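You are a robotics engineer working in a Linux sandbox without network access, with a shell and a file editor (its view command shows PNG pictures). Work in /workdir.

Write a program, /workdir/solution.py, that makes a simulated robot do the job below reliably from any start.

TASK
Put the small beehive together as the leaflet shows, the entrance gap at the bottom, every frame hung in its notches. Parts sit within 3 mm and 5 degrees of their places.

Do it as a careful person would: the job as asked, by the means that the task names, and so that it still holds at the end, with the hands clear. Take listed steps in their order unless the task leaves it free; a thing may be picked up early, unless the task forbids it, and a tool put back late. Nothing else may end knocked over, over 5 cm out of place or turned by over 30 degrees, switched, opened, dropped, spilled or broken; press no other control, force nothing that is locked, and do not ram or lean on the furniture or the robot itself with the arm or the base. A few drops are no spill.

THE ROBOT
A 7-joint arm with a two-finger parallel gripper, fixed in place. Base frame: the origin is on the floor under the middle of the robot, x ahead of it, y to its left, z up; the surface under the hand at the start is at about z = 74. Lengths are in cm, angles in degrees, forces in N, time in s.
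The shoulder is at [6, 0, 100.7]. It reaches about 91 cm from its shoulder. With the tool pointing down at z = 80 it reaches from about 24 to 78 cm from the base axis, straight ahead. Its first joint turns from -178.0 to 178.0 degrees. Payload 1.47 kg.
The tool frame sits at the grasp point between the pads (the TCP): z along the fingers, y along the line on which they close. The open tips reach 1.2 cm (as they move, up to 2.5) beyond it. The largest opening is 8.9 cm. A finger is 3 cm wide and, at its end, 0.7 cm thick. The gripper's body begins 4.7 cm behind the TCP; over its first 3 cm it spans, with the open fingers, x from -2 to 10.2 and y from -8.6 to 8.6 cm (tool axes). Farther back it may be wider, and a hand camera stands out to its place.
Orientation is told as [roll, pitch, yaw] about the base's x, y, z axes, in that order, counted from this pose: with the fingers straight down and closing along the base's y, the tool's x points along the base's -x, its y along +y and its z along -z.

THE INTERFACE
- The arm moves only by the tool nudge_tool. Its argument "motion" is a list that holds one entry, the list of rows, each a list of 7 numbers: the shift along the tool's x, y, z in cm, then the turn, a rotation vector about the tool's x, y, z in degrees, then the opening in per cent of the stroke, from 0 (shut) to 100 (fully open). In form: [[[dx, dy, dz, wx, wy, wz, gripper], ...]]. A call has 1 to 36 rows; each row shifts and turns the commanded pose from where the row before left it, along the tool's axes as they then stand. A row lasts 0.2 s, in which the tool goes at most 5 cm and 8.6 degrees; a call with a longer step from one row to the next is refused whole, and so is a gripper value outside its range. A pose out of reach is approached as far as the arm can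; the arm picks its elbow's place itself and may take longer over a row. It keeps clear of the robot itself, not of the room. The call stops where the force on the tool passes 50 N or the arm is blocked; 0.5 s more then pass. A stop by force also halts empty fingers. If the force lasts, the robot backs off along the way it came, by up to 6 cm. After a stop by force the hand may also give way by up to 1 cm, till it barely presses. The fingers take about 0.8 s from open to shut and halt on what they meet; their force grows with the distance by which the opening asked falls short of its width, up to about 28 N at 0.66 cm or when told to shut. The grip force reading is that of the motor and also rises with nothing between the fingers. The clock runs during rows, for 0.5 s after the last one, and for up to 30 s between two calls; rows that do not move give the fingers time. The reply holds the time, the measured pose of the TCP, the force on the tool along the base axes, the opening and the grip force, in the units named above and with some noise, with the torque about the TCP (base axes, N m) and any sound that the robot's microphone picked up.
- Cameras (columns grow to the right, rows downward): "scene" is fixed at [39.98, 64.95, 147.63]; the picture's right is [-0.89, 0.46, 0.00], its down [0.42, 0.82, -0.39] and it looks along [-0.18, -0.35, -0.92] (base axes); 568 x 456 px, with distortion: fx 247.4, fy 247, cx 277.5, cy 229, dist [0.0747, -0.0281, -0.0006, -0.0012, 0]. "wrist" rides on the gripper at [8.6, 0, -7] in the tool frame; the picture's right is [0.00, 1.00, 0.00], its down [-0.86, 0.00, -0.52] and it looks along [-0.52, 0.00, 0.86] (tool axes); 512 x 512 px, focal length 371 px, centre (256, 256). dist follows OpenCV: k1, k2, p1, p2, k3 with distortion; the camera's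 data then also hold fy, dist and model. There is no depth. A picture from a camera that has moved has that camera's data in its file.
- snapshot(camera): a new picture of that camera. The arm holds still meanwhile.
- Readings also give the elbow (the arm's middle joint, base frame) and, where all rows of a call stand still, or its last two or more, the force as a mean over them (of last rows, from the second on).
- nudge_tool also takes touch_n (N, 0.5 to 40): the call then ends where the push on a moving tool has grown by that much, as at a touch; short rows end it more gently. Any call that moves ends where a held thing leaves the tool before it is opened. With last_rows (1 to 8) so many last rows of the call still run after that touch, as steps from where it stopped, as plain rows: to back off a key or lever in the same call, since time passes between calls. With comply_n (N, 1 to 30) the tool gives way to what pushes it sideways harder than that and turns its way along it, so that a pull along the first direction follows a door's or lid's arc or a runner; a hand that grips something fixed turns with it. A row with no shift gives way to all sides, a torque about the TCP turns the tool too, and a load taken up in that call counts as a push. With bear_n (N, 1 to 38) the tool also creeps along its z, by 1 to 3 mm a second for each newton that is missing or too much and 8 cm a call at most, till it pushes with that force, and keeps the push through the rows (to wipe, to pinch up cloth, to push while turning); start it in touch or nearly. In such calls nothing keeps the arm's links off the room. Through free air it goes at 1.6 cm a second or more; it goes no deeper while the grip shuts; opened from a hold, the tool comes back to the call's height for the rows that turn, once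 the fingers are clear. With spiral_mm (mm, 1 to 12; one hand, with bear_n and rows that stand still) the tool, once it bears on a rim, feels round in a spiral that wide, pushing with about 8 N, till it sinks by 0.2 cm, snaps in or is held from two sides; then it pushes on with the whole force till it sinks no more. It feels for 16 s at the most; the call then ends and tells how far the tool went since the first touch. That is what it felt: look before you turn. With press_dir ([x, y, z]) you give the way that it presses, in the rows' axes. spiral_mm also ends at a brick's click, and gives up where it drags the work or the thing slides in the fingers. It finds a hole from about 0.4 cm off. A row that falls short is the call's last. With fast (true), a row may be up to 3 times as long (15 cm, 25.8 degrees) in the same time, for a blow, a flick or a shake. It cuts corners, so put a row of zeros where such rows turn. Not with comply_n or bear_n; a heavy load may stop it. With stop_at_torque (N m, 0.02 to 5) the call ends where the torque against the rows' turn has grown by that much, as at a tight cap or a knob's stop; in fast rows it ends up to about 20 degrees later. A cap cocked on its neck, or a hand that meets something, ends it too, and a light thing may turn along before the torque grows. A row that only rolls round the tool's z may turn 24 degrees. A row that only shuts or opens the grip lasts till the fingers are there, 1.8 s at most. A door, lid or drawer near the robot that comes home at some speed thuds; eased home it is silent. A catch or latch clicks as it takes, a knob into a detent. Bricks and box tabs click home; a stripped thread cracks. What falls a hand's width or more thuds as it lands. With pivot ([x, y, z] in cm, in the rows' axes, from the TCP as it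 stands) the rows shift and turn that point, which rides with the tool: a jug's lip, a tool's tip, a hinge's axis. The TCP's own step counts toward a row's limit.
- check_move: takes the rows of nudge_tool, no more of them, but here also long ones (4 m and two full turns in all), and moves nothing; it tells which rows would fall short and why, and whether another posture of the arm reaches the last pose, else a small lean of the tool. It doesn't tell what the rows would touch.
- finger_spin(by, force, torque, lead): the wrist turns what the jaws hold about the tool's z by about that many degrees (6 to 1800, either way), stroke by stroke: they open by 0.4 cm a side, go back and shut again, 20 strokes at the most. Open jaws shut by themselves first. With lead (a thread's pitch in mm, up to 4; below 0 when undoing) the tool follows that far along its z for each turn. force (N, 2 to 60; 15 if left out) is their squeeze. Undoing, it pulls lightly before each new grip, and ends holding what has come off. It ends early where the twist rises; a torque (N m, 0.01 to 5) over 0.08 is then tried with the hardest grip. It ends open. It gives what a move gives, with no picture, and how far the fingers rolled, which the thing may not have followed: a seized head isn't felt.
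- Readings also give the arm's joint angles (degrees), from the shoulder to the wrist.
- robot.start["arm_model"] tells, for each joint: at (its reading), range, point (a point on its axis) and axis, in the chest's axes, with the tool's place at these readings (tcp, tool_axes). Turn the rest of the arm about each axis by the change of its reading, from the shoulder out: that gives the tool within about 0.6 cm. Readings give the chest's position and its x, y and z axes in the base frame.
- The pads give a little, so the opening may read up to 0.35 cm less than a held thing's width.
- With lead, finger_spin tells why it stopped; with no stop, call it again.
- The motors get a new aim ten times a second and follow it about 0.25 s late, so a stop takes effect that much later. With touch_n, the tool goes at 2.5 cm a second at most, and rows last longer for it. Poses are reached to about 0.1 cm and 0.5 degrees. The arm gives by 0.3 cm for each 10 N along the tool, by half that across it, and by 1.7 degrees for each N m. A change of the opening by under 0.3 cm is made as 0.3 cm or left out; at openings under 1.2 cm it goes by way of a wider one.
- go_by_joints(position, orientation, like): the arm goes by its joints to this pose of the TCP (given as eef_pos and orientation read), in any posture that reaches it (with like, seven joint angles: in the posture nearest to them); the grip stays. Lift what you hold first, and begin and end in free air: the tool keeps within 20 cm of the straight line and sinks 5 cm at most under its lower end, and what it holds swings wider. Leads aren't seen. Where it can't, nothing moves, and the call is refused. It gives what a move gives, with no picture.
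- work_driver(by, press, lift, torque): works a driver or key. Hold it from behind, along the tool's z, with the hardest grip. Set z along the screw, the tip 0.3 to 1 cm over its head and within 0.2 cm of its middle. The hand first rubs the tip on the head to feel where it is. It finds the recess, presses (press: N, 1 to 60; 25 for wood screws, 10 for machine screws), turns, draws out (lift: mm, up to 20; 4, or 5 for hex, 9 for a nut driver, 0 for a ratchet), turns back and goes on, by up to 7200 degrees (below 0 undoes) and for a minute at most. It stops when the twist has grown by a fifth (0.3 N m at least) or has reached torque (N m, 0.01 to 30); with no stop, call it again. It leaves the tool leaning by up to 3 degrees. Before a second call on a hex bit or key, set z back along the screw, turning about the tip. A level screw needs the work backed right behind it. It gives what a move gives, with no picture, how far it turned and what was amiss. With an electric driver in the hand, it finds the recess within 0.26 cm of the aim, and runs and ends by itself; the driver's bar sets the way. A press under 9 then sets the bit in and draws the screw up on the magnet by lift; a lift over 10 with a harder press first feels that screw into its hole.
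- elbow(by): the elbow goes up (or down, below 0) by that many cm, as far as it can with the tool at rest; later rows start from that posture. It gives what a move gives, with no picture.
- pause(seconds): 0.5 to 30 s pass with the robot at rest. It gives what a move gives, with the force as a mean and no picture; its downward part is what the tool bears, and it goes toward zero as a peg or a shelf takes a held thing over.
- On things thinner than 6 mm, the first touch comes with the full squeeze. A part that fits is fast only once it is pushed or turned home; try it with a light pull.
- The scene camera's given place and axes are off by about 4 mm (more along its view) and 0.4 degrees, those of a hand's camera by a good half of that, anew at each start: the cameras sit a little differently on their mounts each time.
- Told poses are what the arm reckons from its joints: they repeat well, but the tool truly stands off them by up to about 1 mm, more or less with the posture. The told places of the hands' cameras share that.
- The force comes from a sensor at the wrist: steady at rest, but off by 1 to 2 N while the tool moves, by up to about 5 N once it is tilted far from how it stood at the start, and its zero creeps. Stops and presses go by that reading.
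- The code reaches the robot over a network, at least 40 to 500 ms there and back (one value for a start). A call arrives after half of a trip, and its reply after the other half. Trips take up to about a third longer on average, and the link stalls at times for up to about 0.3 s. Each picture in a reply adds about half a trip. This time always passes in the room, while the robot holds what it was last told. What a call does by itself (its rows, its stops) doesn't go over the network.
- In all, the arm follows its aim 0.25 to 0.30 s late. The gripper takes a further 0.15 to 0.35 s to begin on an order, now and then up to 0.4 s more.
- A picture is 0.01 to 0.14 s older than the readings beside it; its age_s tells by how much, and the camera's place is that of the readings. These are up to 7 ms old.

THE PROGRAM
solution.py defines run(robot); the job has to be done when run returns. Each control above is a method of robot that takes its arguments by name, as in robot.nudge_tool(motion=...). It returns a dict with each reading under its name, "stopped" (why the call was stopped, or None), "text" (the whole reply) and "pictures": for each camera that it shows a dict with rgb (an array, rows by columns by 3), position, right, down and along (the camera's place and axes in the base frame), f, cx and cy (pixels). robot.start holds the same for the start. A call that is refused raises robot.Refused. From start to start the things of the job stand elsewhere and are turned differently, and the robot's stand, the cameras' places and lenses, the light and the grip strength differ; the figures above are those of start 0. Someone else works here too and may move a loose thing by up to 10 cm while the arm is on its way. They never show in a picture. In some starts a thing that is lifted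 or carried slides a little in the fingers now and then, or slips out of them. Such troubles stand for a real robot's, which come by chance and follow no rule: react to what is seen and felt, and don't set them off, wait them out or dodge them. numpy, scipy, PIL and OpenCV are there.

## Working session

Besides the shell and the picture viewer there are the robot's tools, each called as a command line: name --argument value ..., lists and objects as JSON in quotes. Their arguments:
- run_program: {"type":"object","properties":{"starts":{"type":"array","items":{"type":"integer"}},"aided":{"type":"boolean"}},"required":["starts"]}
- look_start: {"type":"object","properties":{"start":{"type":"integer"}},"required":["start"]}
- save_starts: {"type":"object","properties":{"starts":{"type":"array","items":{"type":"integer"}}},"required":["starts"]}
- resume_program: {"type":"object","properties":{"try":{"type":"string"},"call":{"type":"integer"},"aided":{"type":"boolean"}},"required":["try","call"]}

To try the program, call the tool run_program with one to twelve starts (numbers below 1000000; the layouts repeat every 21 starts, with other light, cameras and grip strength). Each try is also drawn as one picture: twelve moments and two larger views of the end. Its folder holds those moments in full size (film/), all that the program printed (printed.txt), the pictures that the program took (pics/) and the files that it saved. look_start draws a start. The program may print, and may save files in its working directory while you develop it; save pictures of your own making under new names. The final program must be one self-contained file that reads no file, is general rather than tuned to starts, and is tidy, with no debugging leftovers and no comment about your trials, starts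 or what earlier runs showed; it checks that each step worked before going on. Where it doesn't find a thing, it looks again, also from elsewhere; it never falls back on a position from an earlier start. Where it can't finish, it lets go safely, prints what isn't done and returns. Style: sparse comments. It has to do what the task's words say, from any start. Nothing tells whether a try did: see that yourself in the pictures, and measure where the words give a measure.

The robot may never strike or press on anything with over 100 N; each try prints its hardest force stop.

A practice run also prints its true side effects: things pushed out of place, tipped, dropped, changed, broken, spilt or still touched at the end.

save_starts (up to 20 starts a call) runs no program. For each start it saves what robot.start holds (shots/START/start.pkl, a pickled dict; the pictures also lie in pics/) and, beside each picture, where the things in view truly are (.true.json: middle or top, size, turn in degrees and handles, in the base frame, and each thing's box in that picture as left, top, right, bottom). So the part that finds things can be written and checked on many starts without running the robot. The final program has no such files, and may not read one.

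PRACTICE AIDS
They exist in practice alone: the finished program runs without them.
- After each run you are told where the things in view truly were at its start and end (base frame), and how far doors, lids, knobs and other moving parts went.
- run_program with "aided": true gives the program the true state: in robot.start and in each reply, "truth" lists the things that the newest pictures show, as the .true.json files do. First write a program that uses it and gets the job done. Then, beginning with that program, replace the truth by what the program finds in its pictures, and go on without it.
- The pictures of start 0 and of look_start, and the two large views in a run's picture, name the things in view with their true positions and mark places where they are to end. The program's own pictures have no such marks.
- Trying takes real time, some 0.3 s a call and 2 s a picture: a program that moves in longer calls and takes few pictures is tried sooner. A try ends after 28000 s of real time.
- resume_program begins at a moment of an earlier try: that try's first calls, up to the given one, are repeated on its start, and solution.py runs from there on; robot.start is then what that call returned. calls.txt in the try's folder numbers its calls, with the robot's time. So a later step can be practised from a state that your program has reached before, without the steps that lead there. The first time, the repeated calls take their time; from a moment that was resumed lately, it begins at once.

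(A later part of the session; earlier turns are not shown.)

run_program --starts '[0,1,2,4,6,7,9,10,12,13,14,20]'

```text
start 0: the program ran to its end; ended at 56 s after 43 calls; force stops 0; side effects: none; picture: runs/010_start0/film.png
truly, at the start (base frame, cm): hive floor middle [51.4, 34.1, 76.0], turned -41.0 degrees; entrance block middle [43.6, 18.7, 75.4], turned -8.0 degrees; brood box middle [42.3, 56.6, 79.6], turned -38.0 degrees; deep frame middle [25.1, 48.7, 79.2], turned -48.0 degrees; deep frame middle [27.4, 46.2, 79.2], turned -48.0 degrees; deep frame middle [29.7, 43.7, 79.2], turned -48.0 degrees; deep frame middle [31.9, 41.1, 79.2], turned -48.0 degrees; deep frame middle [34.2, 38.6, 79.2], turned -48.0 degrees; queen excluder middle [10.4, 59.9, 74.5], turned 49.0 degrees; honey box middle [73.0, 23.5, 78.2], turned -48.0 degrees; shallow frame middle [55.9, 15.4, 77.4], turned -46.0 degrees; shallow frame middle [58.2, 12.9, 77.4], turned -46.0 degrees; shallow frame middle [60.6, 10.5, 77.4], turned -46.0 degrees; shallow frame middle [62.9, 8.0, 77.4], turned -46.0 degrees; shallow frame middle [65.2, 5.5, 77.4], turned -46.0 degrees; crown board middle [76.7, -7.6, 74.5], turned 134.0 degrees
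truly, at the end (base frame, cm): hive floor middle [51.4, 34.1, 76.0], turned -41.0 degrees; entrance block middle [43.6, 18.7, 75.4], turned -8.0 degrees; brood box middle [42.3, 56.6, 79.6], turned -38.0 degrees; deep frame middle [25.1, 48.7, 79.2], turned -48.0 degrees; deep frame middle [27.4, 46.2, 79.2], turned -48.0 degrees; deep frame middle [29.7, 43.7, 79.2], turned -48.0 degrees; deep frame middle [31.9, 41.1, 79.2], turned -48.0 degrees; deep frame middle [34.2, 38.6, 79.2], turned -48.0 degrees; queen excluder middle [10.4, 59.9, 74.5], turned 49.0 degrees; honey box middle [73.0, 23.5, 78.2], turned -48.0 degrees; shallow frame middle [55.9, 15.4, 77.4], turned -46.0 degrees; shallow frame middle [58.2, 12.9, 77.4], turned -46.0 degrees; shallow frame middle [60.6, 10.5, 77.4], turned -46.0 degrees; shallow frame middle [62.9, 8.0, 77.4], turned -46.0 degrees; shallow frame middle [65.2, 5.5, 77.4], turned -46.0 degrees; crown board middle [76.7, -7.6, 74.5], turned 134.0 degrees

start 1: the program ran to its end; ended at 71 s after 46 calls; force stops 0; side effects: none; picture: runs/010_start1/film.png
truly, at the start (base frame, cm): hive floor middle [49.3, 44.3, 76.0], turned 161.0 degrees; entrance block middle [31.8, 28.6, 75.4], turned 24.0 degrees; brood box middle [29.0, 63.9, 79.6], turned 38.0 degrees; deep frame middle [15.5, 45.1, 79.2], turned -49.0 degrees; deep frame middle [17.7, 42.5, 79.2], turned -49.0 degrees; deep frame middle [19.9, 39.9, 79.2], turned -49.0 degrees; deep frame middle [22.2, 37.4, 79.2], turned -49.0 degrees; deep frame middle [24.4, 34.8, 79.2], turned -49.0 degrees; queen excluder middle [3.3, 57.9, 74.5], turned -43.0 degrees; honey box middle [66.5, 26.5, 78.2], turned -53.0 degrees; shallow frame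 middle [50.3, 12.3, 77.4], turned -35.0 degrees; shallow frame middle [42.3, 16.1, 76.8], turned -28.0 degrees; shallow frame middle [55.9, 8.4, 77.4], turned -35.0 degrees; shallow frame middle [58.7, 6.5, 77.4], turned -35.0 degrees; shallow frame middle [61.5, 4.6, 77.4], turned -35.0 degrees; crown board middle [73.1, -4.4, 74.5], turned 134.0 degrees
truly, at the end (base frame, cm): hive floor middle [49.3, 44.3, 76.0], turned 161.0 degrees; entrance block middle [31.8, 28.6, 75.4], turned 24.0 degrees; brood box middle [29.0, 63.9, 79.6], turned 38.0 degrees; deep frame middle [15.5, 45.1, 79.2], turned -49.0 degrees; deep frame middle [17.7, 42.5, 79.2], turned -49.0 degrees; deep frame middle [19.9, 39.9, 79.2], turned -49.0 degrees; deep frame middle [22.2, 37.4, 79.2], turned -49.0 degrees; deep frame middle [24.4, 34.8, 79.2], turned -49.0 degrees; queen excluder middle [3.3, 57.9, 74.5], turned -43.0 degrees; honey box middle [66.5, 26.5, 78.2], turned -53.0 degrees; shallow frame middle [50.3, 12.3, 77.4], turned -35.0 degrees; shallow frame middle [42.3, 16.1, 76.8], turned -28.0 degrees; shallow frame middle [55.9, 8.4, 77.4], turned -35.0 degrees; shallow frame middle [58.7, 6.5, 77.4], turned -35.0 degrees; shallow frame middle [61.5, 4.6, 77.4], turned -35.0 degrees; crown board middle [73.1, -4.4, 74.5], turned 134.0 degrees

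start 2: the program ran to its end; ended at 69 s after 46 calls; force stops 0; side effects: none; picture: runs/010_start2/film.png
truly, at the start (base frame, cm): hive floor middle [53.7, -12.5, 76.0], turned -7.0 degrees; entrance block middle [32.5, -11.1, 75.4], turned -120.0 degrees; brood box middle [55.5, 10.9, 79.6], turned -101.0 degrees; deep frame middle [31.1, 15.0, 79.2], turned -77.0 degrees; deep frame middle [31.9, 11.7, 79.2], turned -77.0 degrees; deep frame middle [32.7, 8.4, 79.2], turned -77.0 degrees; deep frame middle [33.5, 5.1, 79.2], turned -77.0 degrees; deep frame middle [34.3, 1.8, 79.2], turned -77.0 degrees; queen excluder middle [34.4, 35.8, 74.5], turned -170.0 degrees; honey box middle [59.0, -35.2, 78.2], turned -88.0 degrees; shallow frame middle [33.9, -30.6, 77.4], turned -95.0 degrees; shallow frame middle [33.7, -34.0, 77.4], turned -95.0 degrees; shallow frame middle [33.4, -37.4, 77.4], turned -95.0 degrees; shallow frame middle [33.1, -40.8, 77.4], turned -95.0 degrees; shallow frame middle [32.9, -44.2, 77.4], turned -95.0 degrees; crown board middle [35.1, -59.5, 74.5], turned -107.0 degrees
truly, at the end (base frame, cm): hive floor middle [53.7, -12.5, 76.0], turned -7.0 degrees; entrance block middle [32.5, -11.1, 75.4], turned -120.0 degrees; brood box middle [55.5, 10.9, 79.6], turned -101.0 degrees; deep frame middle [31.1, 15.0, 79.2], turned -77.0 degrees; deep frame middle [31.9, 11.7, 79.2], turned -77.0 degrees; deep frame middle [32.7, 8.4, 79.2], turned -77.0 degrees; deep frame middle [33.5, 5.1, 79.2], turned -77.0 degrees; deep frame middle [34.3, 1.8, 79.2], turned -77.0 degrees; queen excluder middle [34.4, 35.8, 74.5], turned -170.0 degrees; honey box middle [59.0, -35.2, 78.2], turned -88.0 degrees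; shallow frame middle [33.9, -30.6, 77.4], turned -95.0 degrees; shallow frame middle [33.7, -34.0, 77.4], turned -95.0 degrees; shallow frame middle [33.4, -37.4, 77.4], turned -95.0 degrees; shallow frame middle [33.1, -40.8, 77.4], turned -95.0 degrees; shallow frame middle [32.9, -44.2, 77.4], turned -95.0 degrees; crown board middle [35.1, -59.5, 74.5], turned -107.0 degrees

start 4: the program ran to its end; ended at 64 s after 46 calls; force stops 0; side effects: none; picture: runs/010_start4/film.png
truly, at the start (base frame, cm): hive floor middle [49.8, 36.5, 76.0], turned -42.0 degrees; entrance block middle [32.7, 23.5, 75.4], turned -47.0 degrees; brood box middle [38.4, 58.4, 79.6], turned -129.0 degrees; deep frame middle [19.6, 50.2, 79.2], turned -47.0 degrees; deep frame middle [21.9, 47.8, 79.2], turned -47.0 degrees; deep frame middle [24.3, 45.3, 79.2], turned -47.0 degrees; deep frame middle [26.6, 42.8, 79.2], turned -47.0 degrees; deep frame middle [28.9, 40.3, 79.2], turned -47.0 degrees; queen excluder middle [7.4, 65.5, 74.5], turned -44.0 degrees; honey box middle [73.2, 26.8, 78.2], turned -49.0 degrees; shallow frame middle [53.4, 17.2, 77.4], turned -36.0 degrees; shallow frame middle [56.1, 15.2, 77.4], turned -36.0 degrees; shallow frame middle [58.9, 13.2, 77.4], turned -36.0 degrees; shallow frame middle [61.6, 11.2, 77.4], turned -36.0 degrees; shallow frame middle [64.4, 9.2, 77.4], turned -36.0 degrees; crown board middle [72.5, -2.5, 74.5], turned -45.0 degrees
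truly, at the end (base frame, cm): hive floor middle [49.8, 36.5, 76.0], turned -42.0 degrees; entrance block middle [32.7, 23.5, 75.4], turned -47.0 degrees; brood box middle [38.4, 58.4, 79.6], turned -129.0 degrees; deep frame middle [19.6, 50.2, 79.2], turned -47.0 degrees; deep frame middle [21.9, 47.8, 79.2], turned -47.0 degrees; deep frame middle [24.3, 45.3, 79.2], turned -47.0 degrees; deep frame middle [26.6, 42.8, 79.2], turned -47.0 degrees; deep frame middle [28.9, 40.3, 79.2], turned -47.0 degrees; queen excluder middle [7.4, 65.5, 74.5], turned -44.0 degrees; honey box middle [73.2, 26.8, 78.2], turned -49.0 degrees; shallow frame middle [53.4, 17.2, 77.4], turned -36.0 degrees; shallow frame middle [56.1, 15.2, 77.4], turned -36.0 degrees; shallow frame middle [58.9, 13.2, 77.4], turned -36.0 degrees; shallow frame middle [61.6, 11.2, 77.4], turned -36.0 degrees; shallow frame middle [64.4, 9.2, 77.4], turned -36.0 degrees; crown board middle [72.5, -2.5, 74.5], turned -45.0 degrees

start 6: the program ran to its end; ended at 52 s after 43 calls; force stops 0; side effects: none; picture: runs/010_start6/film.png
truly, at the start (base frame, cm): hive floor middle [49.3, 32.1, 76.0], turned -48.0 degrees; entrance block middle [36.2, 20.6, 75.4], turned -21.0 degrees; brood box middle [34.9, 53.1, 79.6], turned -47.0 degrees; deep frame middle [17.9, 40.9, 79.2], turned -33.0 degrees; deep frame middle [20.8, 39.1, 79.2], turned -33.0 degrees; deep frame middle [23.6, 37.2, 79.2], turned -33.0 degrees; deep frame middle [26.5, 35.4, 79.2], turned -33.0 degrees; deep frame middle [29.3, 33.5, 79.2], turned -33.0 degrees; queen excluder middle [8.3, 53.2, 74.5], turned -48.0 degrees; honey box middle [74.5, 22.8, 78.2], turned -32.0 degrees; shallow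 frame middle [55.0, 14.3, 77.4], turned -74.0 degrees; shallow frame middle [55.9, 11.0, 77.4], turned -74.0 degrees; shallow frame middle [56.9, 7.7, 77.4], turned -74.0 degrees; shallow frame middle [57.8, 4.5, 77.4], turned -74.0 degrees; shallow frame middle [58.8, 1.2, 77.4], turned -74.0 degrees; crown board middle [74.2, -11.9, 74.5], turned -130.0 degrees
truly, at the end (base frame, cm): hive floor middle [49.3, 32.1, 76.0], turned -48.0 degrees; entrance block middle [36.2, 20.6, 75.4], turned -21.0 degrees; brood box middle [34.9, 53.1, 79.6], turned -47.0 degrees; deep frame middle [17.9, 40.9, 79.2], turned -33.0 degrees; deep frame middle [20.8, 39.1, 79.2], turned -33.0 degrees; deep frame middle [23.6, 37.2, 79.2], turned -33.0 degrees; deep frame middle [26.5, 35.4, 79.2], turned -33.0 degrees; deep frame middle [29.3, 33.5, 79.2], turned -33.0 degrees; queen excluder middle [8.3, 53.2, 74.5], turned -48.0 degrees; honey box middle [74.5, 22.8, 78.2], turned -32.0 degrees; shallow frame middle [55.0, 14.3, 77.4], turned -74.0 degrees; shallow frame middle [55.9, 11.0, 77.4], turned -74.0 degrees; shallow frame middle [56.9, 7.7, 77.4], turned -74.0 degrees; shallow frame middle [57.8, 4.5, 77.4], turned -74.0 degrees; shallow frame middle [58.8, 1.2, 77.4], turned -74.0 degrees; crown board middle [74.2, -11.9, 74.5], turned -130.0 degrees

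start 7: the program ran to its end; ended at 63 s after 46 calls; force stops 0; side effects: none; picture: runs/010_start7/film.png
truly, at the start (base frame, cm): hive floor middle [50.4, 32.1, 76.0], turned -53.0 degrees; entrance block middle [38.8, 21.7, 75.4], turned -44.0 degrees; brood box middle [41.3, 53.1, 79.6], turned -134.0 degrees; deep frame middle [21.3, 46.1, 79.2], turned -46.0 degrees; deep frame middle [23.7, 43.6, 79.2], turned -46.0 degrees; deep frame middle [26.1, 41.2, 79.2], turned -46.0 degrees; deep frame middle [28.5, 38.8, 79.2], turned -46.0 degrees; deep frame middle [30.8, 36.4, 79.2], turned -46.0 degrees; queen excluder middle [14.7, 61.5, 74.5], turned -114.0 degrees; honey box middle [71.7, 20.1, 78.2], turned -51.0 degrees; shallow frame middle [50.9, 12.1, 77.4], turned -51.0 degrees; shallow frame middle [53.0, 9.4, 77.4], turned -51.0 degrees; shallow frame middle [55.1, 6.8, 77.4], turned -51.0 degrees; shallow frame middle [57.3, 4.1, 77.4], turned -51.0 degrees; shallow frame middle [59.4, 1.5, 77.4], turned -51.0 degrees; crown board middle [74.9, -10.0, 74.5], turned -27.0 degrees
truly, at the end (base frame, cm): hive floor middle [50.4, 32.1, 76.0], turned -53.0 degrees; entrance block middle [38.8, 21.7, 75.4], turned -44.0 degrees; brood box middle [41.3, 53.1, 79.6], turned -134.0 degrees; deep frame middle [21.3, 46.1, 79.2], turned -46.0 degrees; deep frame middle [23.7, 43.6, 79.2], turned -46.0 degrees; deep frame middle [26.1, 41.2, 79.2], turned -46.0 degrees; deep frame middle [28.5, 38.8, 79.2], turned -46.0 degrees; deep frame middle [30.8, 36.4, 79.2], turned -46.0 degrees; queen excluder middle [14.7, 61.5, 74.5], turned -114.0 degrees; honey box middle [71.7, 20.1, 78.2], turned -51.0 degrees; shallow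 frame middle [50.9, 12.1, 77.4], turned -51.0 degrees; shallow frame middle [53.0, 9.4, 77.4], turned -51.0 degrees; shallow frame middle [55.1, 6.8, 77.4], turned -51.0 degrees; shallow frame middle [57.3, 4.1, 77.4], turned -51.0 degrees; shallow frame middle [59.4, 1.5, 77.4], turned -51.0 degrees; crown board middle [74.9, -10.0, 74.5], turned -27.0 degrees

start 9: the program ran to its end; ended at 69 s after 45 calls; force stops 0; side effects: none; picture: runs/010_start9/film.png
truly, at the start (base frame, cm): hive floor middle [51.6, 24.0, 76.0], turned -44.0 degrees; entrance block middle [36.2, 15.2, 75.4], turned 107.0 degrees; brood box middle [42.2, 50.1, 79.6], turned -25.0 degrees; deep frame middle [22.6, 38.1, 79.2], turned -48.0 degrees; deep frame middle [24.9, 35.6, 79.2], turned -48.0 degrees; deep frame middle [27.2, 33.0, 79.2], turned -48.0 degrees; deep frame middle [29.5, 30.5, 79.2], turned -48.0 degrees; deep frame middle [31.7, 28.0, 79.2], turned -48.0 degrees; queen excluder middle [10.7, 53.8, 74.5], turned 72.0 degrees; honey box middle [74.7, 16.2, 78.2], turned -44.0 degrees; shallow frame middle [58.1, 8.3, 77.4], turned -53.0 degrees; shallow frame middle [60.2, 5.6, 77.4], turned -53.0 degrees; shallow frame middle [62.2, 2.9, 77.4], turned -53.0 degrees; shallow frame middle [64.2, 0.2, 77.4], turned -53.0 degrees; shallow frame middle [66.3, -2.6, 77.4], turned -53.0 degrees; crown board middle [75.0, -18.1, 74.5], turned 131.0 degrees
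truly, at the end (base frame, cm): hive floor middle [51.6, 24.0, 76.0], turned -44.0 degrees; entrance block middle [36.2, 15.2, 75.4], turned 107.0 degrees; brood box middle [42.2, 50.1, 79.6], turned -25.0 degrees; deep frame middle [22.6, 38.1, 79.2], turned -48.0 degrees; deep frame middle [24.9, 35.6, 79.2], turned -48.0 degrees; deep frame middle [27.2, 33.0, 79.2], turned -48.0 degrees; deep frame middle [29.5, 30.5, 79.2], turned -48.0 degrees; deep frame middle [31.7, 28.0, 79.2], turned -48.0 degrees; queen excluder middle [10.7, 53.8, 74.5], turned 72.0 degrees; honey box middle [74.7, 16.2, 78.2], turned -44.0 degrees; shallow frame middle [58.1, 8.3, 77.4], turned -53.0 degrees; shallow frame middle [60.2, 5.6, 77.4], turned -53.0 degrees; shallow frame middle [62.2, 2.9, 77.4], turned -53.0 degrees; shallow frame middle [64.2, 0.2, 77.4], turned -53.0 degrees; shallow frame middle [66.3, -2.6, 77.4], turned -53.0 degrees; crown board middle [75.0, -18.1, 74.5], turned 131.0 degrees

start 10: the program ran to its end; ended at 66 s after 43 calls; force stops 0; side effects: none; picture: runs/010_start10/film.png
truly, at the start (base frame, cm): hive floor middle [44.3, -22.3, 76.0], turned -8.0 degrees; entrance block middle [59.7, -25.0, 75.4], turned -85.0 degrees; brood box middle [58.0, 5.6, 79.6], turned 110.0 degrees; deep frame middle [34.3, 5.8, 79.2], turned -71.0 degrees; deep frame middle [35.4, 2.5, 79.2], turned -71.0 degrees; deep frame middle [36.5, -0.7, 79.2], turned -71.0 degrees; deep frame middle [37.6, -3.9, 79.2], turned -71.0 degrees; deep frame middle [38.7, -7.1, 79.2], turned -71.0 degrees; queen excluder middle [35.1, 21.4, 74.5], turned 90.0 degrees; honey box middle [53.4, -46.5, 78.2], turned -83.0 degrees; shallow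 frame middle [32.4, -37.7, 77.4], turned -76.0 degrees; shallow frame middle [33.1, -41.0, 77.4], turned -76.0 degrees; shallow frame middle [33.9, -44.3, 77.4], turned -76.0 degrees; shallow frame middle [34.7, -47.6, 77.4], turned -76.0 degrees; shallow frame middle [35.5, -50.9, 77.4], turned -76.0 degrees; crown board middle [35.1, -69.6, 74.5], turned -177.0 degrees
truly, at the end (base frame, cm): hive floor middle [44.3, -22.3, 76.0], turned -8.0 degrees; entrance block middle [59.7, -25.0, 75.4], turned -85.0 degrees; brood box middle [58.0, 5.6, 79.6], turned 110.0 degrees; deep frame middle [34.3, 5.8, 79.2], turned -71.0 degrees; deep frame middle [35.4, 2.5, 79.2], turned -71.0 degrees; deep frame middle [36.5, -0.7, 79.2], turned -71.0 degrees; deep frame middle [37.6, -3.9, 79.2], turned -71.0 degrees; deep frame middle [38.7, -7.1, 79.2], turned -71.0 degrees; queen excluder middle [35.1, 21.4, 74.5], turned 90.0 degrees; honey box middle [53.4, -46.5, 78.2], turned -83.0 degrees; shallow frame middle [32.4, -37.7, 77.4], turned -76.0 degrees; shallow frame middle [33.1, -41.0, 77.4], turned -76.0 degrees; shallow frame middle [33.9, -44.3, 77.4], turned -76.0 degrees; shallow frame middle [34.7, -47.6, 77.4], turned -76.0 degrees; shallow frame middle [35.5, -50.9, 77.4], turned -76.0 degrees; crown board middle [35.1, -69.6, 74.5], turned -177.0 degrees

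start 12: the program ran to its end; ended at 55 s after 43 calls; force stops 0; side effects: none; picture: runs/010_start12/film.png
truly, at the start (base frame, cm): hive floor middle [63.0, -6.4, 76.0], turned 110.0 degrees; entrance block middle [41.1, -8.7, 75.4], turned -57.0 degrees; brood box middle [78.7, 27.0, 79.6], turned 41.0 degrees; deep frame middle [38.5, 18.0, 79.2], turned -73.0 degrees; deep frame middle [39.4, 14.8, 79.2], turned -73.0 degrees; deep frame middle [40.4, 11.5, 79.2], turned -73.0 degrees; deep frame middle [41.4, 8.3, 79.2], turned -73.0 degrees; deep frame middle [42.4, 5.0, 79.2], turned -73.0 degrees; queen excluder middle [35.9, 38.4, 74.5], turned 95.0 degrees; honey box middle [59.5, -30.5, 78.2], turned -90.0 degrees; shallow frame middle [39.2, -19.8, 77.4], turned -95.0 degrees; shallow frame middle [38.9, -23.2, 77.4], turned -95.0 degrees; shallow frame middle [38.6, -26.6, 77.4], turned -95.0 degrees; shallow frame middle [38.3, -29.9, 77.4], turned -95.0 degrees; shallow frame middle [38.0, -33.3, 77.4], turned -95.0 degrees; crown board middle [40.0, -47.3, 74.5], turned -90.0 degrees
truly, at the end (base frame, cm): hive floor middle [63.0, -6.4, 76.0], turned 110.0 degrees; entrance block middle [41.1, -8.7, 75.4], turned -57.0 degrees; brood box middle [78.7, 27.0, 79.6], turned 41.0 degrees; deep frame middle [38.5, 18.0, 79.2], turned -73.0 degrees; deep frame middle [39.4, 14.8, 79.2], turned -73.0 degrees; deep frame middle [40.4, 11.5, 79.2], turned -73.0 degrees; deep frame middle [41.4, 8.3, 79.2], turned -73.0 degrees; deep frame middle [42.4, 5.0, 79.2], turned -73.0 degrees; queen excluder middle [35.9, 38.4, 74.5], turned 95.0 degrees; honey box middle [59.5, -30.5, 78.2], turned -90.0 degrees; shallow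 frame middle [39.2, -19.8, 77.4], turned -95.0 degrees; shallow frame middle [38.9, -23.2, 77.4], turned -95.0 degrees; shallow frame middle [38.6, -26.6, 77.4], turned -95.0 degrees; shallow frame middle [38.3, -29.9, 77.4], turned -95.0 degrees; shallow frame middle [38.0, -33.3, 77.4], turned -95.0 degrees; crown board middle [40.0, -47.3, 74.5], turned -90.0 degrees

start 13: the program ran to its end; ended at 61 s after 46 calls; force stops 0; side effects: none; picture: runs/010_start13/film.png
truly, at the start (base frame, cm): hive floor middle [55.5, 23.0, 76.0], turned -45.0 degrees; entrance block middle [42.9, 11.1, 75.4], turned -13.0 degrees; brood box middle [45.9, 42.8, 79.6], turned 135.0 degrees; deep frame middle [25.2, 33.1, 79.2], turned -42.0 degrees; deep frame middle [27.7, 30.8, 79.2], turned -42.0 degrees; deep frame middle [30.2, 28.5, 79.2], turned -42.0 degrees; deep frame middle [32.8, 26.2, 79.2], turned -42.0 degrees; deep frame middle [35.3, 23.9, 79.2], turned -42.0 degrees; queen excluder middle [17.9, 51.0, 74.5], turned 156.0 degrees; honey box middle [78.7, 15.2, 78.2], turned -45.0 degrees; shallow frame middle [58.9, 6.8, 77.4], turned -38.0 degrees; shallow frame middle [61.5, 4.7, 77.4], turned -38.0 degrees; shallow frame middle [64.2, 2.6, 77.4], turned -38.0 degrees; shallow frame middle [66.9, 0.5, 77.4], turned -38.0 degrees; shallow frame middle [69.5, -1.6, 77.4], turned -38.0 degrees; crown board middle [80.4, -16.5, 74.5], turned -37.0 degrees
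truly, at the end (base frame, cm): hive floor middle [55.5, 23.0, 76.0], turned -45.0 degrees; entrance block middle [42.9, 11.1, 75.4], turned -13.0 degrees; brood box middle [45.9, 42.8, 79.6], turned 135.0 degrees; deep frame middle [25.2, 33.1, 79.2], turned -42.0 degrees; deep frame middle [27.7, 30.8, 79.2], turned -42.0 degrees; deep frame middle [30.2, 28.5, 79.2], turned -42.0 degrees; deep frame middle [32.8, 26.2, 79.2], turned -42.0 degrees; deep frame middle [35.3, 23.9, 79.2], turned -42.0 degrees; queen excluder middle [17.9, 51.0, 74.5], turned 156.0 degrees; honey box middle [78.7, 15.2, 78.2], turned -45.0 degrees; shallow frame middle [58.9, 6.8, 77.4], turned -38.0 degrees; shallow frame middle [61.5, 4.7, 77.4], turned -38.0 degrees; shallow frame middle [64.2, 2.6, 77.4], turned -38.0 degrees; shallow frame middle [66.9, 0.5, 77.4], turned -38.0 degrees; shallow frame middle [69.5, -1.6, 77.4], turned -38.0 degrees; crown board middle [80.4, -16.5, 74.5], turned -37.0 degrees

start 14: the program ran to its end; ended at 54 s after 44 calls; force stops 0; side effects: none; picture: runs/010_start14/film.png
truly, at the start (base frame, cm): hive floor middle [45.4, -9.1, 76.0], turned 101.0 degrees; entrance block middle [29.0, -7.2, 75.4], turned 113.0 degrees; brood box middle [59.9, 19.9, 79.6], turned 90.0 degrees; deep frame middle [32.0, 19.6, 79.2], turned -65.0 degrees; deep frame middle [33.4, 16.5, 79.2], turned -65.0 degrees; deep frame middle [34.9, 13.4, 79.2], turned -65.0 degrees; deep frame middle [36.3, 10.4, 79.2], turned -65.0 degrees; deep frame middle [37.7, 7.3, 79.2], turned -65.0 degrees; queen excluder middle [33.0, 39.9, 74.5], turned 93.0 degrees; honey box middle [55.6, -30.3, 78.2], turned -177.0 degrees; shallow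 frame middle [32.2, -23.4, 77.4], turned -91.0 degrees; shallow frame middle [32.2, -26.8, 77.4], turned -91.0 degrees; shallow frame middle [32.2, -30.2, 77.4], turned -91.0 degrees; shallow frame middle [32.1, -33.6, 77.4], turned -91.0 degrees; shallow frame middle [32.1, -37.0, 77.4], turned -91.0 degrees; crown board middle [45.0, -53.5, 74.5], turned -83.0 degrees
truly, at the end (base frame, cm): hive floor middle [45.4, -9.1, 76.0], turned 101.0 degrees; entrance block middle [29.0, -7.2, 75.4], turned 113.0 degrees; brood box middle [59.9, 19.9, 79.6], turned 90.0 degrees; deep frame middle [32.0, 19.6, 79.2], turned -65.0 degrees; deep frame middle [33.4, 16.5, 79.2], turned -65.0 degrees; deep frame middle [34.9, 13.4, 79.2], turned -65.0 degrees; deep frame middle [36.3, 10.4, 79.2], turned -65.0 degrees; deep frame middle [37.7, 7.3, 79.2], turned -65.0 degrees; queen excluder middle [33.0, 39.9, 74.5], turned 93.0 degrees; honey box middle [55.6, -30.3, 78.2], turned -177.0 degrees; shallow frame middle [32.2, -23.4, 77.4], turned -91.0 degrees; shallow frame middle [32.2, -26.8, 77.4], turned -91.0 degrees; shallow frame middle [32.2, -30.2, 77.4], turned -91.0 degrees; shallow frame middle [32.1, -33.6, 77.4], turned -91.0 degrees; shallow frame middle [32.1, -37.0, 77.4], turned -91.0 degrees; crown board middle [45.0, -53.5, 74.5], turned -83.0 degrees

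start 20: the program ran to its end; ended at 59 s after 46 calls; force stops 0; side effects: none; picture: runs/010_start20/film.png
truly, at the start (base frame, cm): hive floor middle [59.3, -18.9, 76.0], turned -76.0 degrees; entrance block middle [37.7, -18.0, 75.4], turned 147.0 degrees; brood box middle [69.8, 8.3, 79.6], turned -78.0 degrees; deep frame middle [38.0, 9.4, 79.2], turned -78.0 degrees; deep frame middle [38.7, 6.1, 79.2], turned -78.0 degrees; deep frame middle [39.4, 2.8, 79.2], turned -78.0 degrees; deep frame middle [40.1, -0.6, 79.2], turned -78.0 degrees; deep frame middle [40.8, -3.9, 79.2], turned -78.0 degrees; queen excluder middle [48.9, 23.5, 74.5], turned 86.0 degrees; honey box middle [64.5, -42.6, 78.2], turned -99.0 degrees; shallow frame middle [37.8, -41.4, 77.4], turned -76.0 degrees; shallow frame middle [38.6, -44.7, 77.4], turned -76.0 degrees; shallow frame middle [39.5, -48.0, 77.4], turned -76.0 degrees; shallow frame middle [40.3, -51.3, 77.4], turned -76.0 degrees; shallow frame middle [41.2, -54.6, 77.4], turned -76.0 degrees; crown board middle [40.1, -71.5, 74.5], turned -90.0 degrees
truly, at the end (base frame, cm): hive floor middle [59.3, -18.9, 76.0], turned -76.0 degrees; entrance block middle [37.7, -18.0, 75.4], turned 147.0 degrees; brood box middle [69.8, 8.3, 79.6], turned -78.0 degrees; deep frame middle [38.0, 9.4, 79.2], turned -78.0 degrees; deep frame middle [38.7, 6.1, 79.2], turned -78.0 degrees; deep frame middle [39.4, 2.8, 79.2], turned -78.0 degrees; deep frame middle [40.1, -0.6, 79.2], turned -78.0 degrees; deep frame middle [40.8, -3.9, 79.2], turned -78.0 degrees; queen excluder middle [48.9, 23.5, 74.5], turned 86.0 degrees; honey box middle [64.5, -42.6, 78.2], turned -99.0 degrees;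 shallow frame middle [37.8, -41.4, 77.4], turned -76.0 degrees; shallow frame middle [38.6, -44.7, 77.4], turned -76.0 degrees; shallow frame middle [39.5, -48.0, 77.4], turned -76.0 degrees; shallow frame middle [40.3, -51.3, 77.4], turned -76.0 degrees; shallow frame middle [41.2, -54.6, 77.4], turned -76.0 degrees; crown board middle [40.1, -71.5, 74.5], turned -90.0 degrees
```

```bash
cd /workdir; ls; cat build.sh mkdev.sh; wc -l src/* dev/*
```

```text
ba.pkl
build.sh
cam.py
core.py
dev
dims.py
full.py
lib0.py
meas.py
mkdev.sh
pics
runs
sheet.py
shots
show.py
solution.py
src
start0
t1.py
v
#!/bin/bash
cd /workdir; cat src/[1-8]*.py > core.py; cat src/[1-9]*.py > full.py
#!/bin/bash
cd /workdir; ./build.sh; cat core.py "$@" dev/rec.py > solution.py
   60 src/10_geom.py
   98 src/20_shapes.py
  107 src/30_fit.py
  128 src/50_arm.py
   26 dev/rec.py
    6 dev/survey.py
  425 total
```

```bash
cd /workdir; cat src/10_geom.py src/20_shapes.py src/30_fit.py
```

```text
"""Assembles the small beehive. Lengths are in cm, angles in degrees, poses are 4x4 matrices."""
import itertools

import cv2
import numpy as np
from scipy.spatial.transform import Rotation

TABLE = 74.0
UP = np.array([0.0, 0.0, 1.0])


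# ---------------------------------------------------------------- poses

def pose(p=(0, 0, 0), rot=None):
    T = np.eye(4)
    T[:3, 3] = p
    if rot is not None:
        T[:3, :3] = rot
    return T


def turn(vector):
    return Rotation.from_rotvec(vector, degrees=True).as_matrix()


def flat(x=0.0, y=0.0, z=0.0, yaw=0.0):
    return pose((x, y, z), turn(UP * yaw))


def inv(T):
    return pose(-T[:3, :3].T @ T[:3, 3], T[:3, :3].T)


def apply(T, points):
    return np.asarray(points, float) @ T[:3, :3].T + T[:3, 3]


def step_of(twist):
    return pose(twist[:3], turn(twist[3:]))


def twist_of(T):
    return np.r_[T[:3, 3], Rotation.from_matrix(T[:3, :3]).as_rotvec(degrees=True)]


def yaw_of(T):
    return np.degrees(np.arctan2(-T[0, 1], T[1, 1]))


def tilt_of(T):
    return np.degrees(np.arccos(np.clip(T[2, 2], -1, 1)))


def wrap(angle, period=360.0):
    return (angle + period / 2) % period - period / 2


def norm(v):
    return np.linalg.norm(v, axis=-1)


# ---------------------------------------------------------------- the parts, as unions of painted boxes

NONE, WOOD, GREEN, RED, BLUE, YELLOW, WAX, METAL, GREY, HAND = range(10)


class Shape:
    def __init__(self, boxes, spacing=0.3):
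        table = np.array(boxes, float)
        self.lo, self.hi = table[:, 0:6:2], table[:, 1:6:2]
        self.paint = table[:, 6].astype(int)
        self.height = self.hi[:, 2].max()
        keys = {}
        self.face = np.array([[keys.setdefault((k, round(row[k], 2), row[6]), len(keys)) for k in range(6)]
                              for row in table])
        self.points, self.tangents = self._edges(spacing)

    def paint_at(self, points):
        inside = ((points[:, None] > self.lo) & (points[:, None] < self.hi)).all(2)
        return np.where(inside.any(1), self.paint[inside.argmax(1)], NONE)

    def _edges(self, spacing):
        points, tangents, eye = [], [], np.eye(3)
        for lo, hi, paint in zip(self.lo, self.hi, self.paint):
            if paint in (HAND, GREY, WAX):
                continue
            for k, s, t in itertools.product(range(3), (-1, 1), (-1, 1)):
                a, b = s * eye[(k + 1) % 3], t * eye[(k + 2) % 3]
                count = int((hi[k] - lo[k] - 0.1) / spacing)
                along = (np.arange(count) - (count - 1) / 2) * spacing
                p = (lo + hi) / 2 + (a + b) * (hi - lo) / 2 + along[:, None] * eye[k]
                left, right, corner = (self.paint_at(p + 0.02 * d) for d in (a - b, b - a, a + b))
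                convex = (left == NONE) & (right == NONE)
                seam = ((left == NONE) & (right > paint)) | ((right == NONE) & (left > paint))
                keep = (convex | seam) & (corner == NONE)
                points.append(p[keep])
                tangents.append(np.tile(eye[k], (keep.sum(), 1)))
        return (np.vstack(points), np.vstack(tangents)) if points else (np.zeros((0, 3)),) * 2


def mirrored(x0, x1, y0, y1, z0, z1, paint):
    xs = {(x0, x1), (-x1, -x0)}
    ys = {(y0, y1), (-y1, -y0)}
    return [(*x, *y, z0, z1, paint) for x in sorted(xs) for y in sorted(ys)]


def ring(x, y, wall_x, wall_y, z0, z1, paint):
    return (mirrored(x - wall_x, x, -y, y, z0, z1, paint)
            + mirrored(wall_x - x, x - wall_x, y - wall_y, y, z0, z1, paint))


def hive_box(skirt, top, paint):
    boxes = ring(9.2, 7.5, 1.2, 0.65, skirt, top, paint)
    boxes += ring(9.85, 8.15, 0.5, 0.5, 0, skirt, paint) + ring(9.85, 8.15, 0.65, 0.65, skirt, skirt + 1.2, paint)
    boxes += mirrored(-8, 8, 6.05, 6.85, skirt, top - 0.8, WOOD)
    for x0, x1 in ((0.95, 2.05), (3.95, 5.05), (6.95, 8)):
        boxes += mirrored(x0, x1, 6.05, 6.85, top - 0.8, top - 0.01, WOOD)
    return Shape(boxes)


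def comb_frame(top):
    return Shape([(-0.8, 0.8, -6.75, 6.75, top - 0.7, top, WOOD), (-0.4, 0.4, -5.1, 5.1, 0, 0.6, WOOD),
                  (-0.15, 0.15, -5.1, 5.1, 0.6, top - 0.7, WAX)] + mirrored(-0.4, 0.4, 5.1, 5.7, 0, top - 0.7, WOOD))


def hive_floor():
    boxes = [(-9.2, 9.2, -10.5, 7.5, 0, 1.2, WOOD), (-8, 8, 6.3, 7.5, 1.2, 4, GREEN)]
    boxes += mirrored(8, 9.2, -7.5, 7.5, 1.2, 4, GREEN)
    for x in ((-8, -7.2), (7.2, 8)):
        boxes += [(*x, -7.5, -7.1, 1.2, 4, GREEN), (*x, -5.6, -5.2, 1.2, 4, GREEN)]
    return Shape(boxes)


SHAPES = {
    'floor': hive_floor(),
    'block': Shape([(-7.9, 7.9, -0.6, 0.6, 0.8, 2.7, RED)] + mirrored(1.8, 7.9, -0.6, 0.6, 0, 0.8, RED)),
    'brood box': hive_box(1.2, 11.2, BLUE),
    'honey box': hive_box(2.0, 8.5, YELLOW),
    'deep frame': comb_frame(9.2),
    'shallow frame': comb_frame(5.7),
    'excluder': Shape(ring(9.2, 7.5, 1.2, 1.2, 0, 1.1, WOOD)),
    'crown board': Shape(ring(9.2, 7.5, 1.2, 1.2, 0, 1.1, WOOD) + [(-8, 8, -6.3, 6.3, 0, 0.3, WOOD)]),
    'roof': Shape(ring(9.85, 8.15, 0.5, 0.5, 0, 2.8, GREEN) + [(-9.85, 9.85, -8.15, 8.15, 2.8, 3.2, METAL),
                                                               (-4, 4, -0.8, 0.8, 3.2, 5.0, GREEN)]),
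}


def finger_boxes(width):
    """The fingers with their links, in the tool frame, at this opening."""
    half, tip = width / 2, tip_reach(width)
    steps = ((1.65, 0.7, 0, 1.6), (1.65, 1.3, 1.6, 3.5), (1.9, 2.1, 3.5, 4.6), (1.9, 3.4, 4.6, 7.3))
    return [box for x, thick, near, far in steps
            for box in mirrored(-x, x, half, half + thick, tip - far, tip - near, HAND)]


def tip_reach(width):
    return np.sqrt(5.5 ** 2 - (width / 2 - 0.9) ** 2) - 3.0


# ---------------------------------------------------------------- fitting shapes to the edges in pictures

class View:
    """One picture of the hand camera, with the tool's pose and opening at the time."""

    def __init__(self, picture, tool, width):
        self.rgb = picture['rgb'].astype(np.float32)
        self.f, self.centre = picture['f'], np.array([picture['cx'], picture['cy']]) - 0.5
        axes = Rotation.from_matrix(np.column_stack([picture[k] for k in ('right', 'down', 'along')]))
        self.told = pose(picture['position'], axes.as_matrix())
        self.tool, self.fingers = tool, Shape(finger_boxes(width))

    def pixels(self, in_camera):
        return self.centre + self.f * in_camera[..., :2] / np.maximum(in_camera[..., 2:], 0.1)

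    def rays(self, pixels):
        return np.concatenate([(pixels - self.centre) / self.f, np.ones(pixels.shape[:-1] + (1,))], -1)

    def inside(self, pixels, margin=3):
        return ((pixels > margin) & (pixels < np.array(self.rgb.shape[1::-1]) - 1 - margin)).all(-1)


def sample(image, pixels):
    pixels = pixels.astype(np.float32)
    return cv2.remap(image, pixels[..., 0], pixels[..., 1], cv2.INTER_CUBIC, borderMode=cv2.BORDER_REPLICATE)


def cast(camera, rays, bodies):
    """Depth, face number and paint of what each ray meets first; bodies are (shape, pose) pairs."""
    depth = np.full(len(rays), np.inf)
    face, paint = np.full(len(rays), -1), np.full(len(rays), NONE)
    for number, (shape, T) in enumerate(bodies):
        local = inv(T) @ camera
        d = rays @ local[:3, :3].T
        d[np.abs(d) < 1e-9] = 1e-9
        a, b = (shape.lo.min(0) - local[:3, 3]) / d, (shape.hi.max(0) - local[:3, 3]) / d
        which = np.flatnonzero(np.maximum(np.minimum(a, b).max(1), 0) < np.maximum(a, b).min(1))
        if not len(which):
            continue
        d = d[which]
        a, b = (shape.lo - local[:3, 3]) / d[:, None], (shape.hi - local[:3, 3]) / d[:, None]
        entry = np.minimum(a, b)
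        near = entry.max(2)
        near[(near > np.maximum(a, b).min(2)) | (near < 0)] = np.inf
        rows, box = np.arange(len(d)), near.argmin(1)
        axis = entry[rows, box].argmax(1)
        first = near[rows, box] < depth[which]
        depth[which[first]] = near[rows, box][first]
        face[which[first]] = (1000 * number + shape.face[box, 2 * axis + (d[rows, axis] < 0)])[first]
        paint[which[first]] = shape.paint[box][first]
    return depth, face, paint


def outline(view, camera, shape, T, points):
    """Pixels of these edge points of the shape, and the edges' normals in the picture."""
    local = inv(camera) @ T
    p = apply(local, shape.points[points])
    pixels = view.pixels(p)
    t = view.pixels(p + 0.01 * shape.tangents[points] @ local[:3, :3].T) - pixels
    length = np.maximum(norm(t), 1e-9)
    return p, pixels, t[:, ::-1] * [-1, 1] / length[:, None], length * p[:, 2] / (0.01 * view.f)


def clean_edges(view, camera, shape, T, others):
    """The edge points that show with a plain face on both sides, and the paints of those faces."""
    p, pixels, normal, stretch = outline(view, camera, shape, T, slice(None))
    points = np.flatnonzero(view.inside(pixels, 6) & (p[:, 2] > 2) & (stretch > 0.3))
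    p, pixels, normal = p[points], pixels[points], normal[points]
    probes = pixels + np.array([0, -3.5, -0.7, 0.7, 3.5])[:, None, None] * normal
    bodies = [(shape, T), (view.fingers, view.tool), *others]
    depth, face, paint = (a.reshape(5, -1) for a in cast(camera, view.rays(probes).reshape(-1, 3), bodies))
    good = ((depth[0] > p[:, 2] - 0.1) & (face[1] == face[2]) & (face[3] == face[4]) & (face[2] != face[3])
            & (paint != HAND).all(0))
    return points[good], paint[2:4].T[good]


def edge_strength(view, pixels, normal, offsets):
    """The colour step at each offset along the normals."""
    across = pixels[:, None] + offsets[:, None] * normal[:, None]
    sideways = (normal[:, ::-1] * [-1, 1])[:, None]
    profile = sum(sample(view.rgb, across + k * sideways) for k in (-2, -1, 0, 1, 2)) / 5
    step = np.zeros(profile.shape[:2])
    step[:, 2:-2] = norm(profile[:, 4:] - profile[:, :-4])
    return step, profile


def find_edges(view, pixels, normal, paints, reach):
    """For each point, how far along its normal the picture's edge lies, and how much to trust that."""
    offsets = np.arange(-reach - 3, reach + 3.1, 0.5)
    step, profile = edge_strength(view, pixels, normal, offsets)
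    contrast = step / (profile.mean(2) + 40)
    peak = np.zeros(step.shape, bool)
    peak[:, 6:-6] = ((step >= np.roll(step, 1, 1)) & (step > np.roll(step, -1, 1)))[:, 6:-6]
    merit = peak * contrast / (contrast + 0.15) * np.exp(-0.5 * (offsets / reach) ** 2)
    rows, best = np.arange(len(step)), np.clip(merit.argmax(1), 1, len(offsets) - 2)
    a, b, c = (step[rows, best + k] for k in (-1, 0, 1))
    found = offsets[best] + 0.25 * np.clip((a - c) / np.minimum(a - 2 * b + c, -1e-6), -1, 1)
    weight = peak[rows, best] * np.clip((contrast[rows, best] - 0.04) / 0.2, 0, 1)
    return found, weight


def jacobians(view, camera, T, body_points, p, normal):
    """Change of the offsets along the normals with a twist of the body, and with one of the camera."""
    g = np.column_stack([normal, -(normal * p[:, :2]).sum(1) / p[:, 2]]) * (view.f / p[:, 2:])
    h = g @ (inv(camera) @ T)[:3, :3]
    return np.hstack([h, np.radians(np.cross(body_points, h))]), -np.hstack([g, np.radians(np.cross(p, g))])
```

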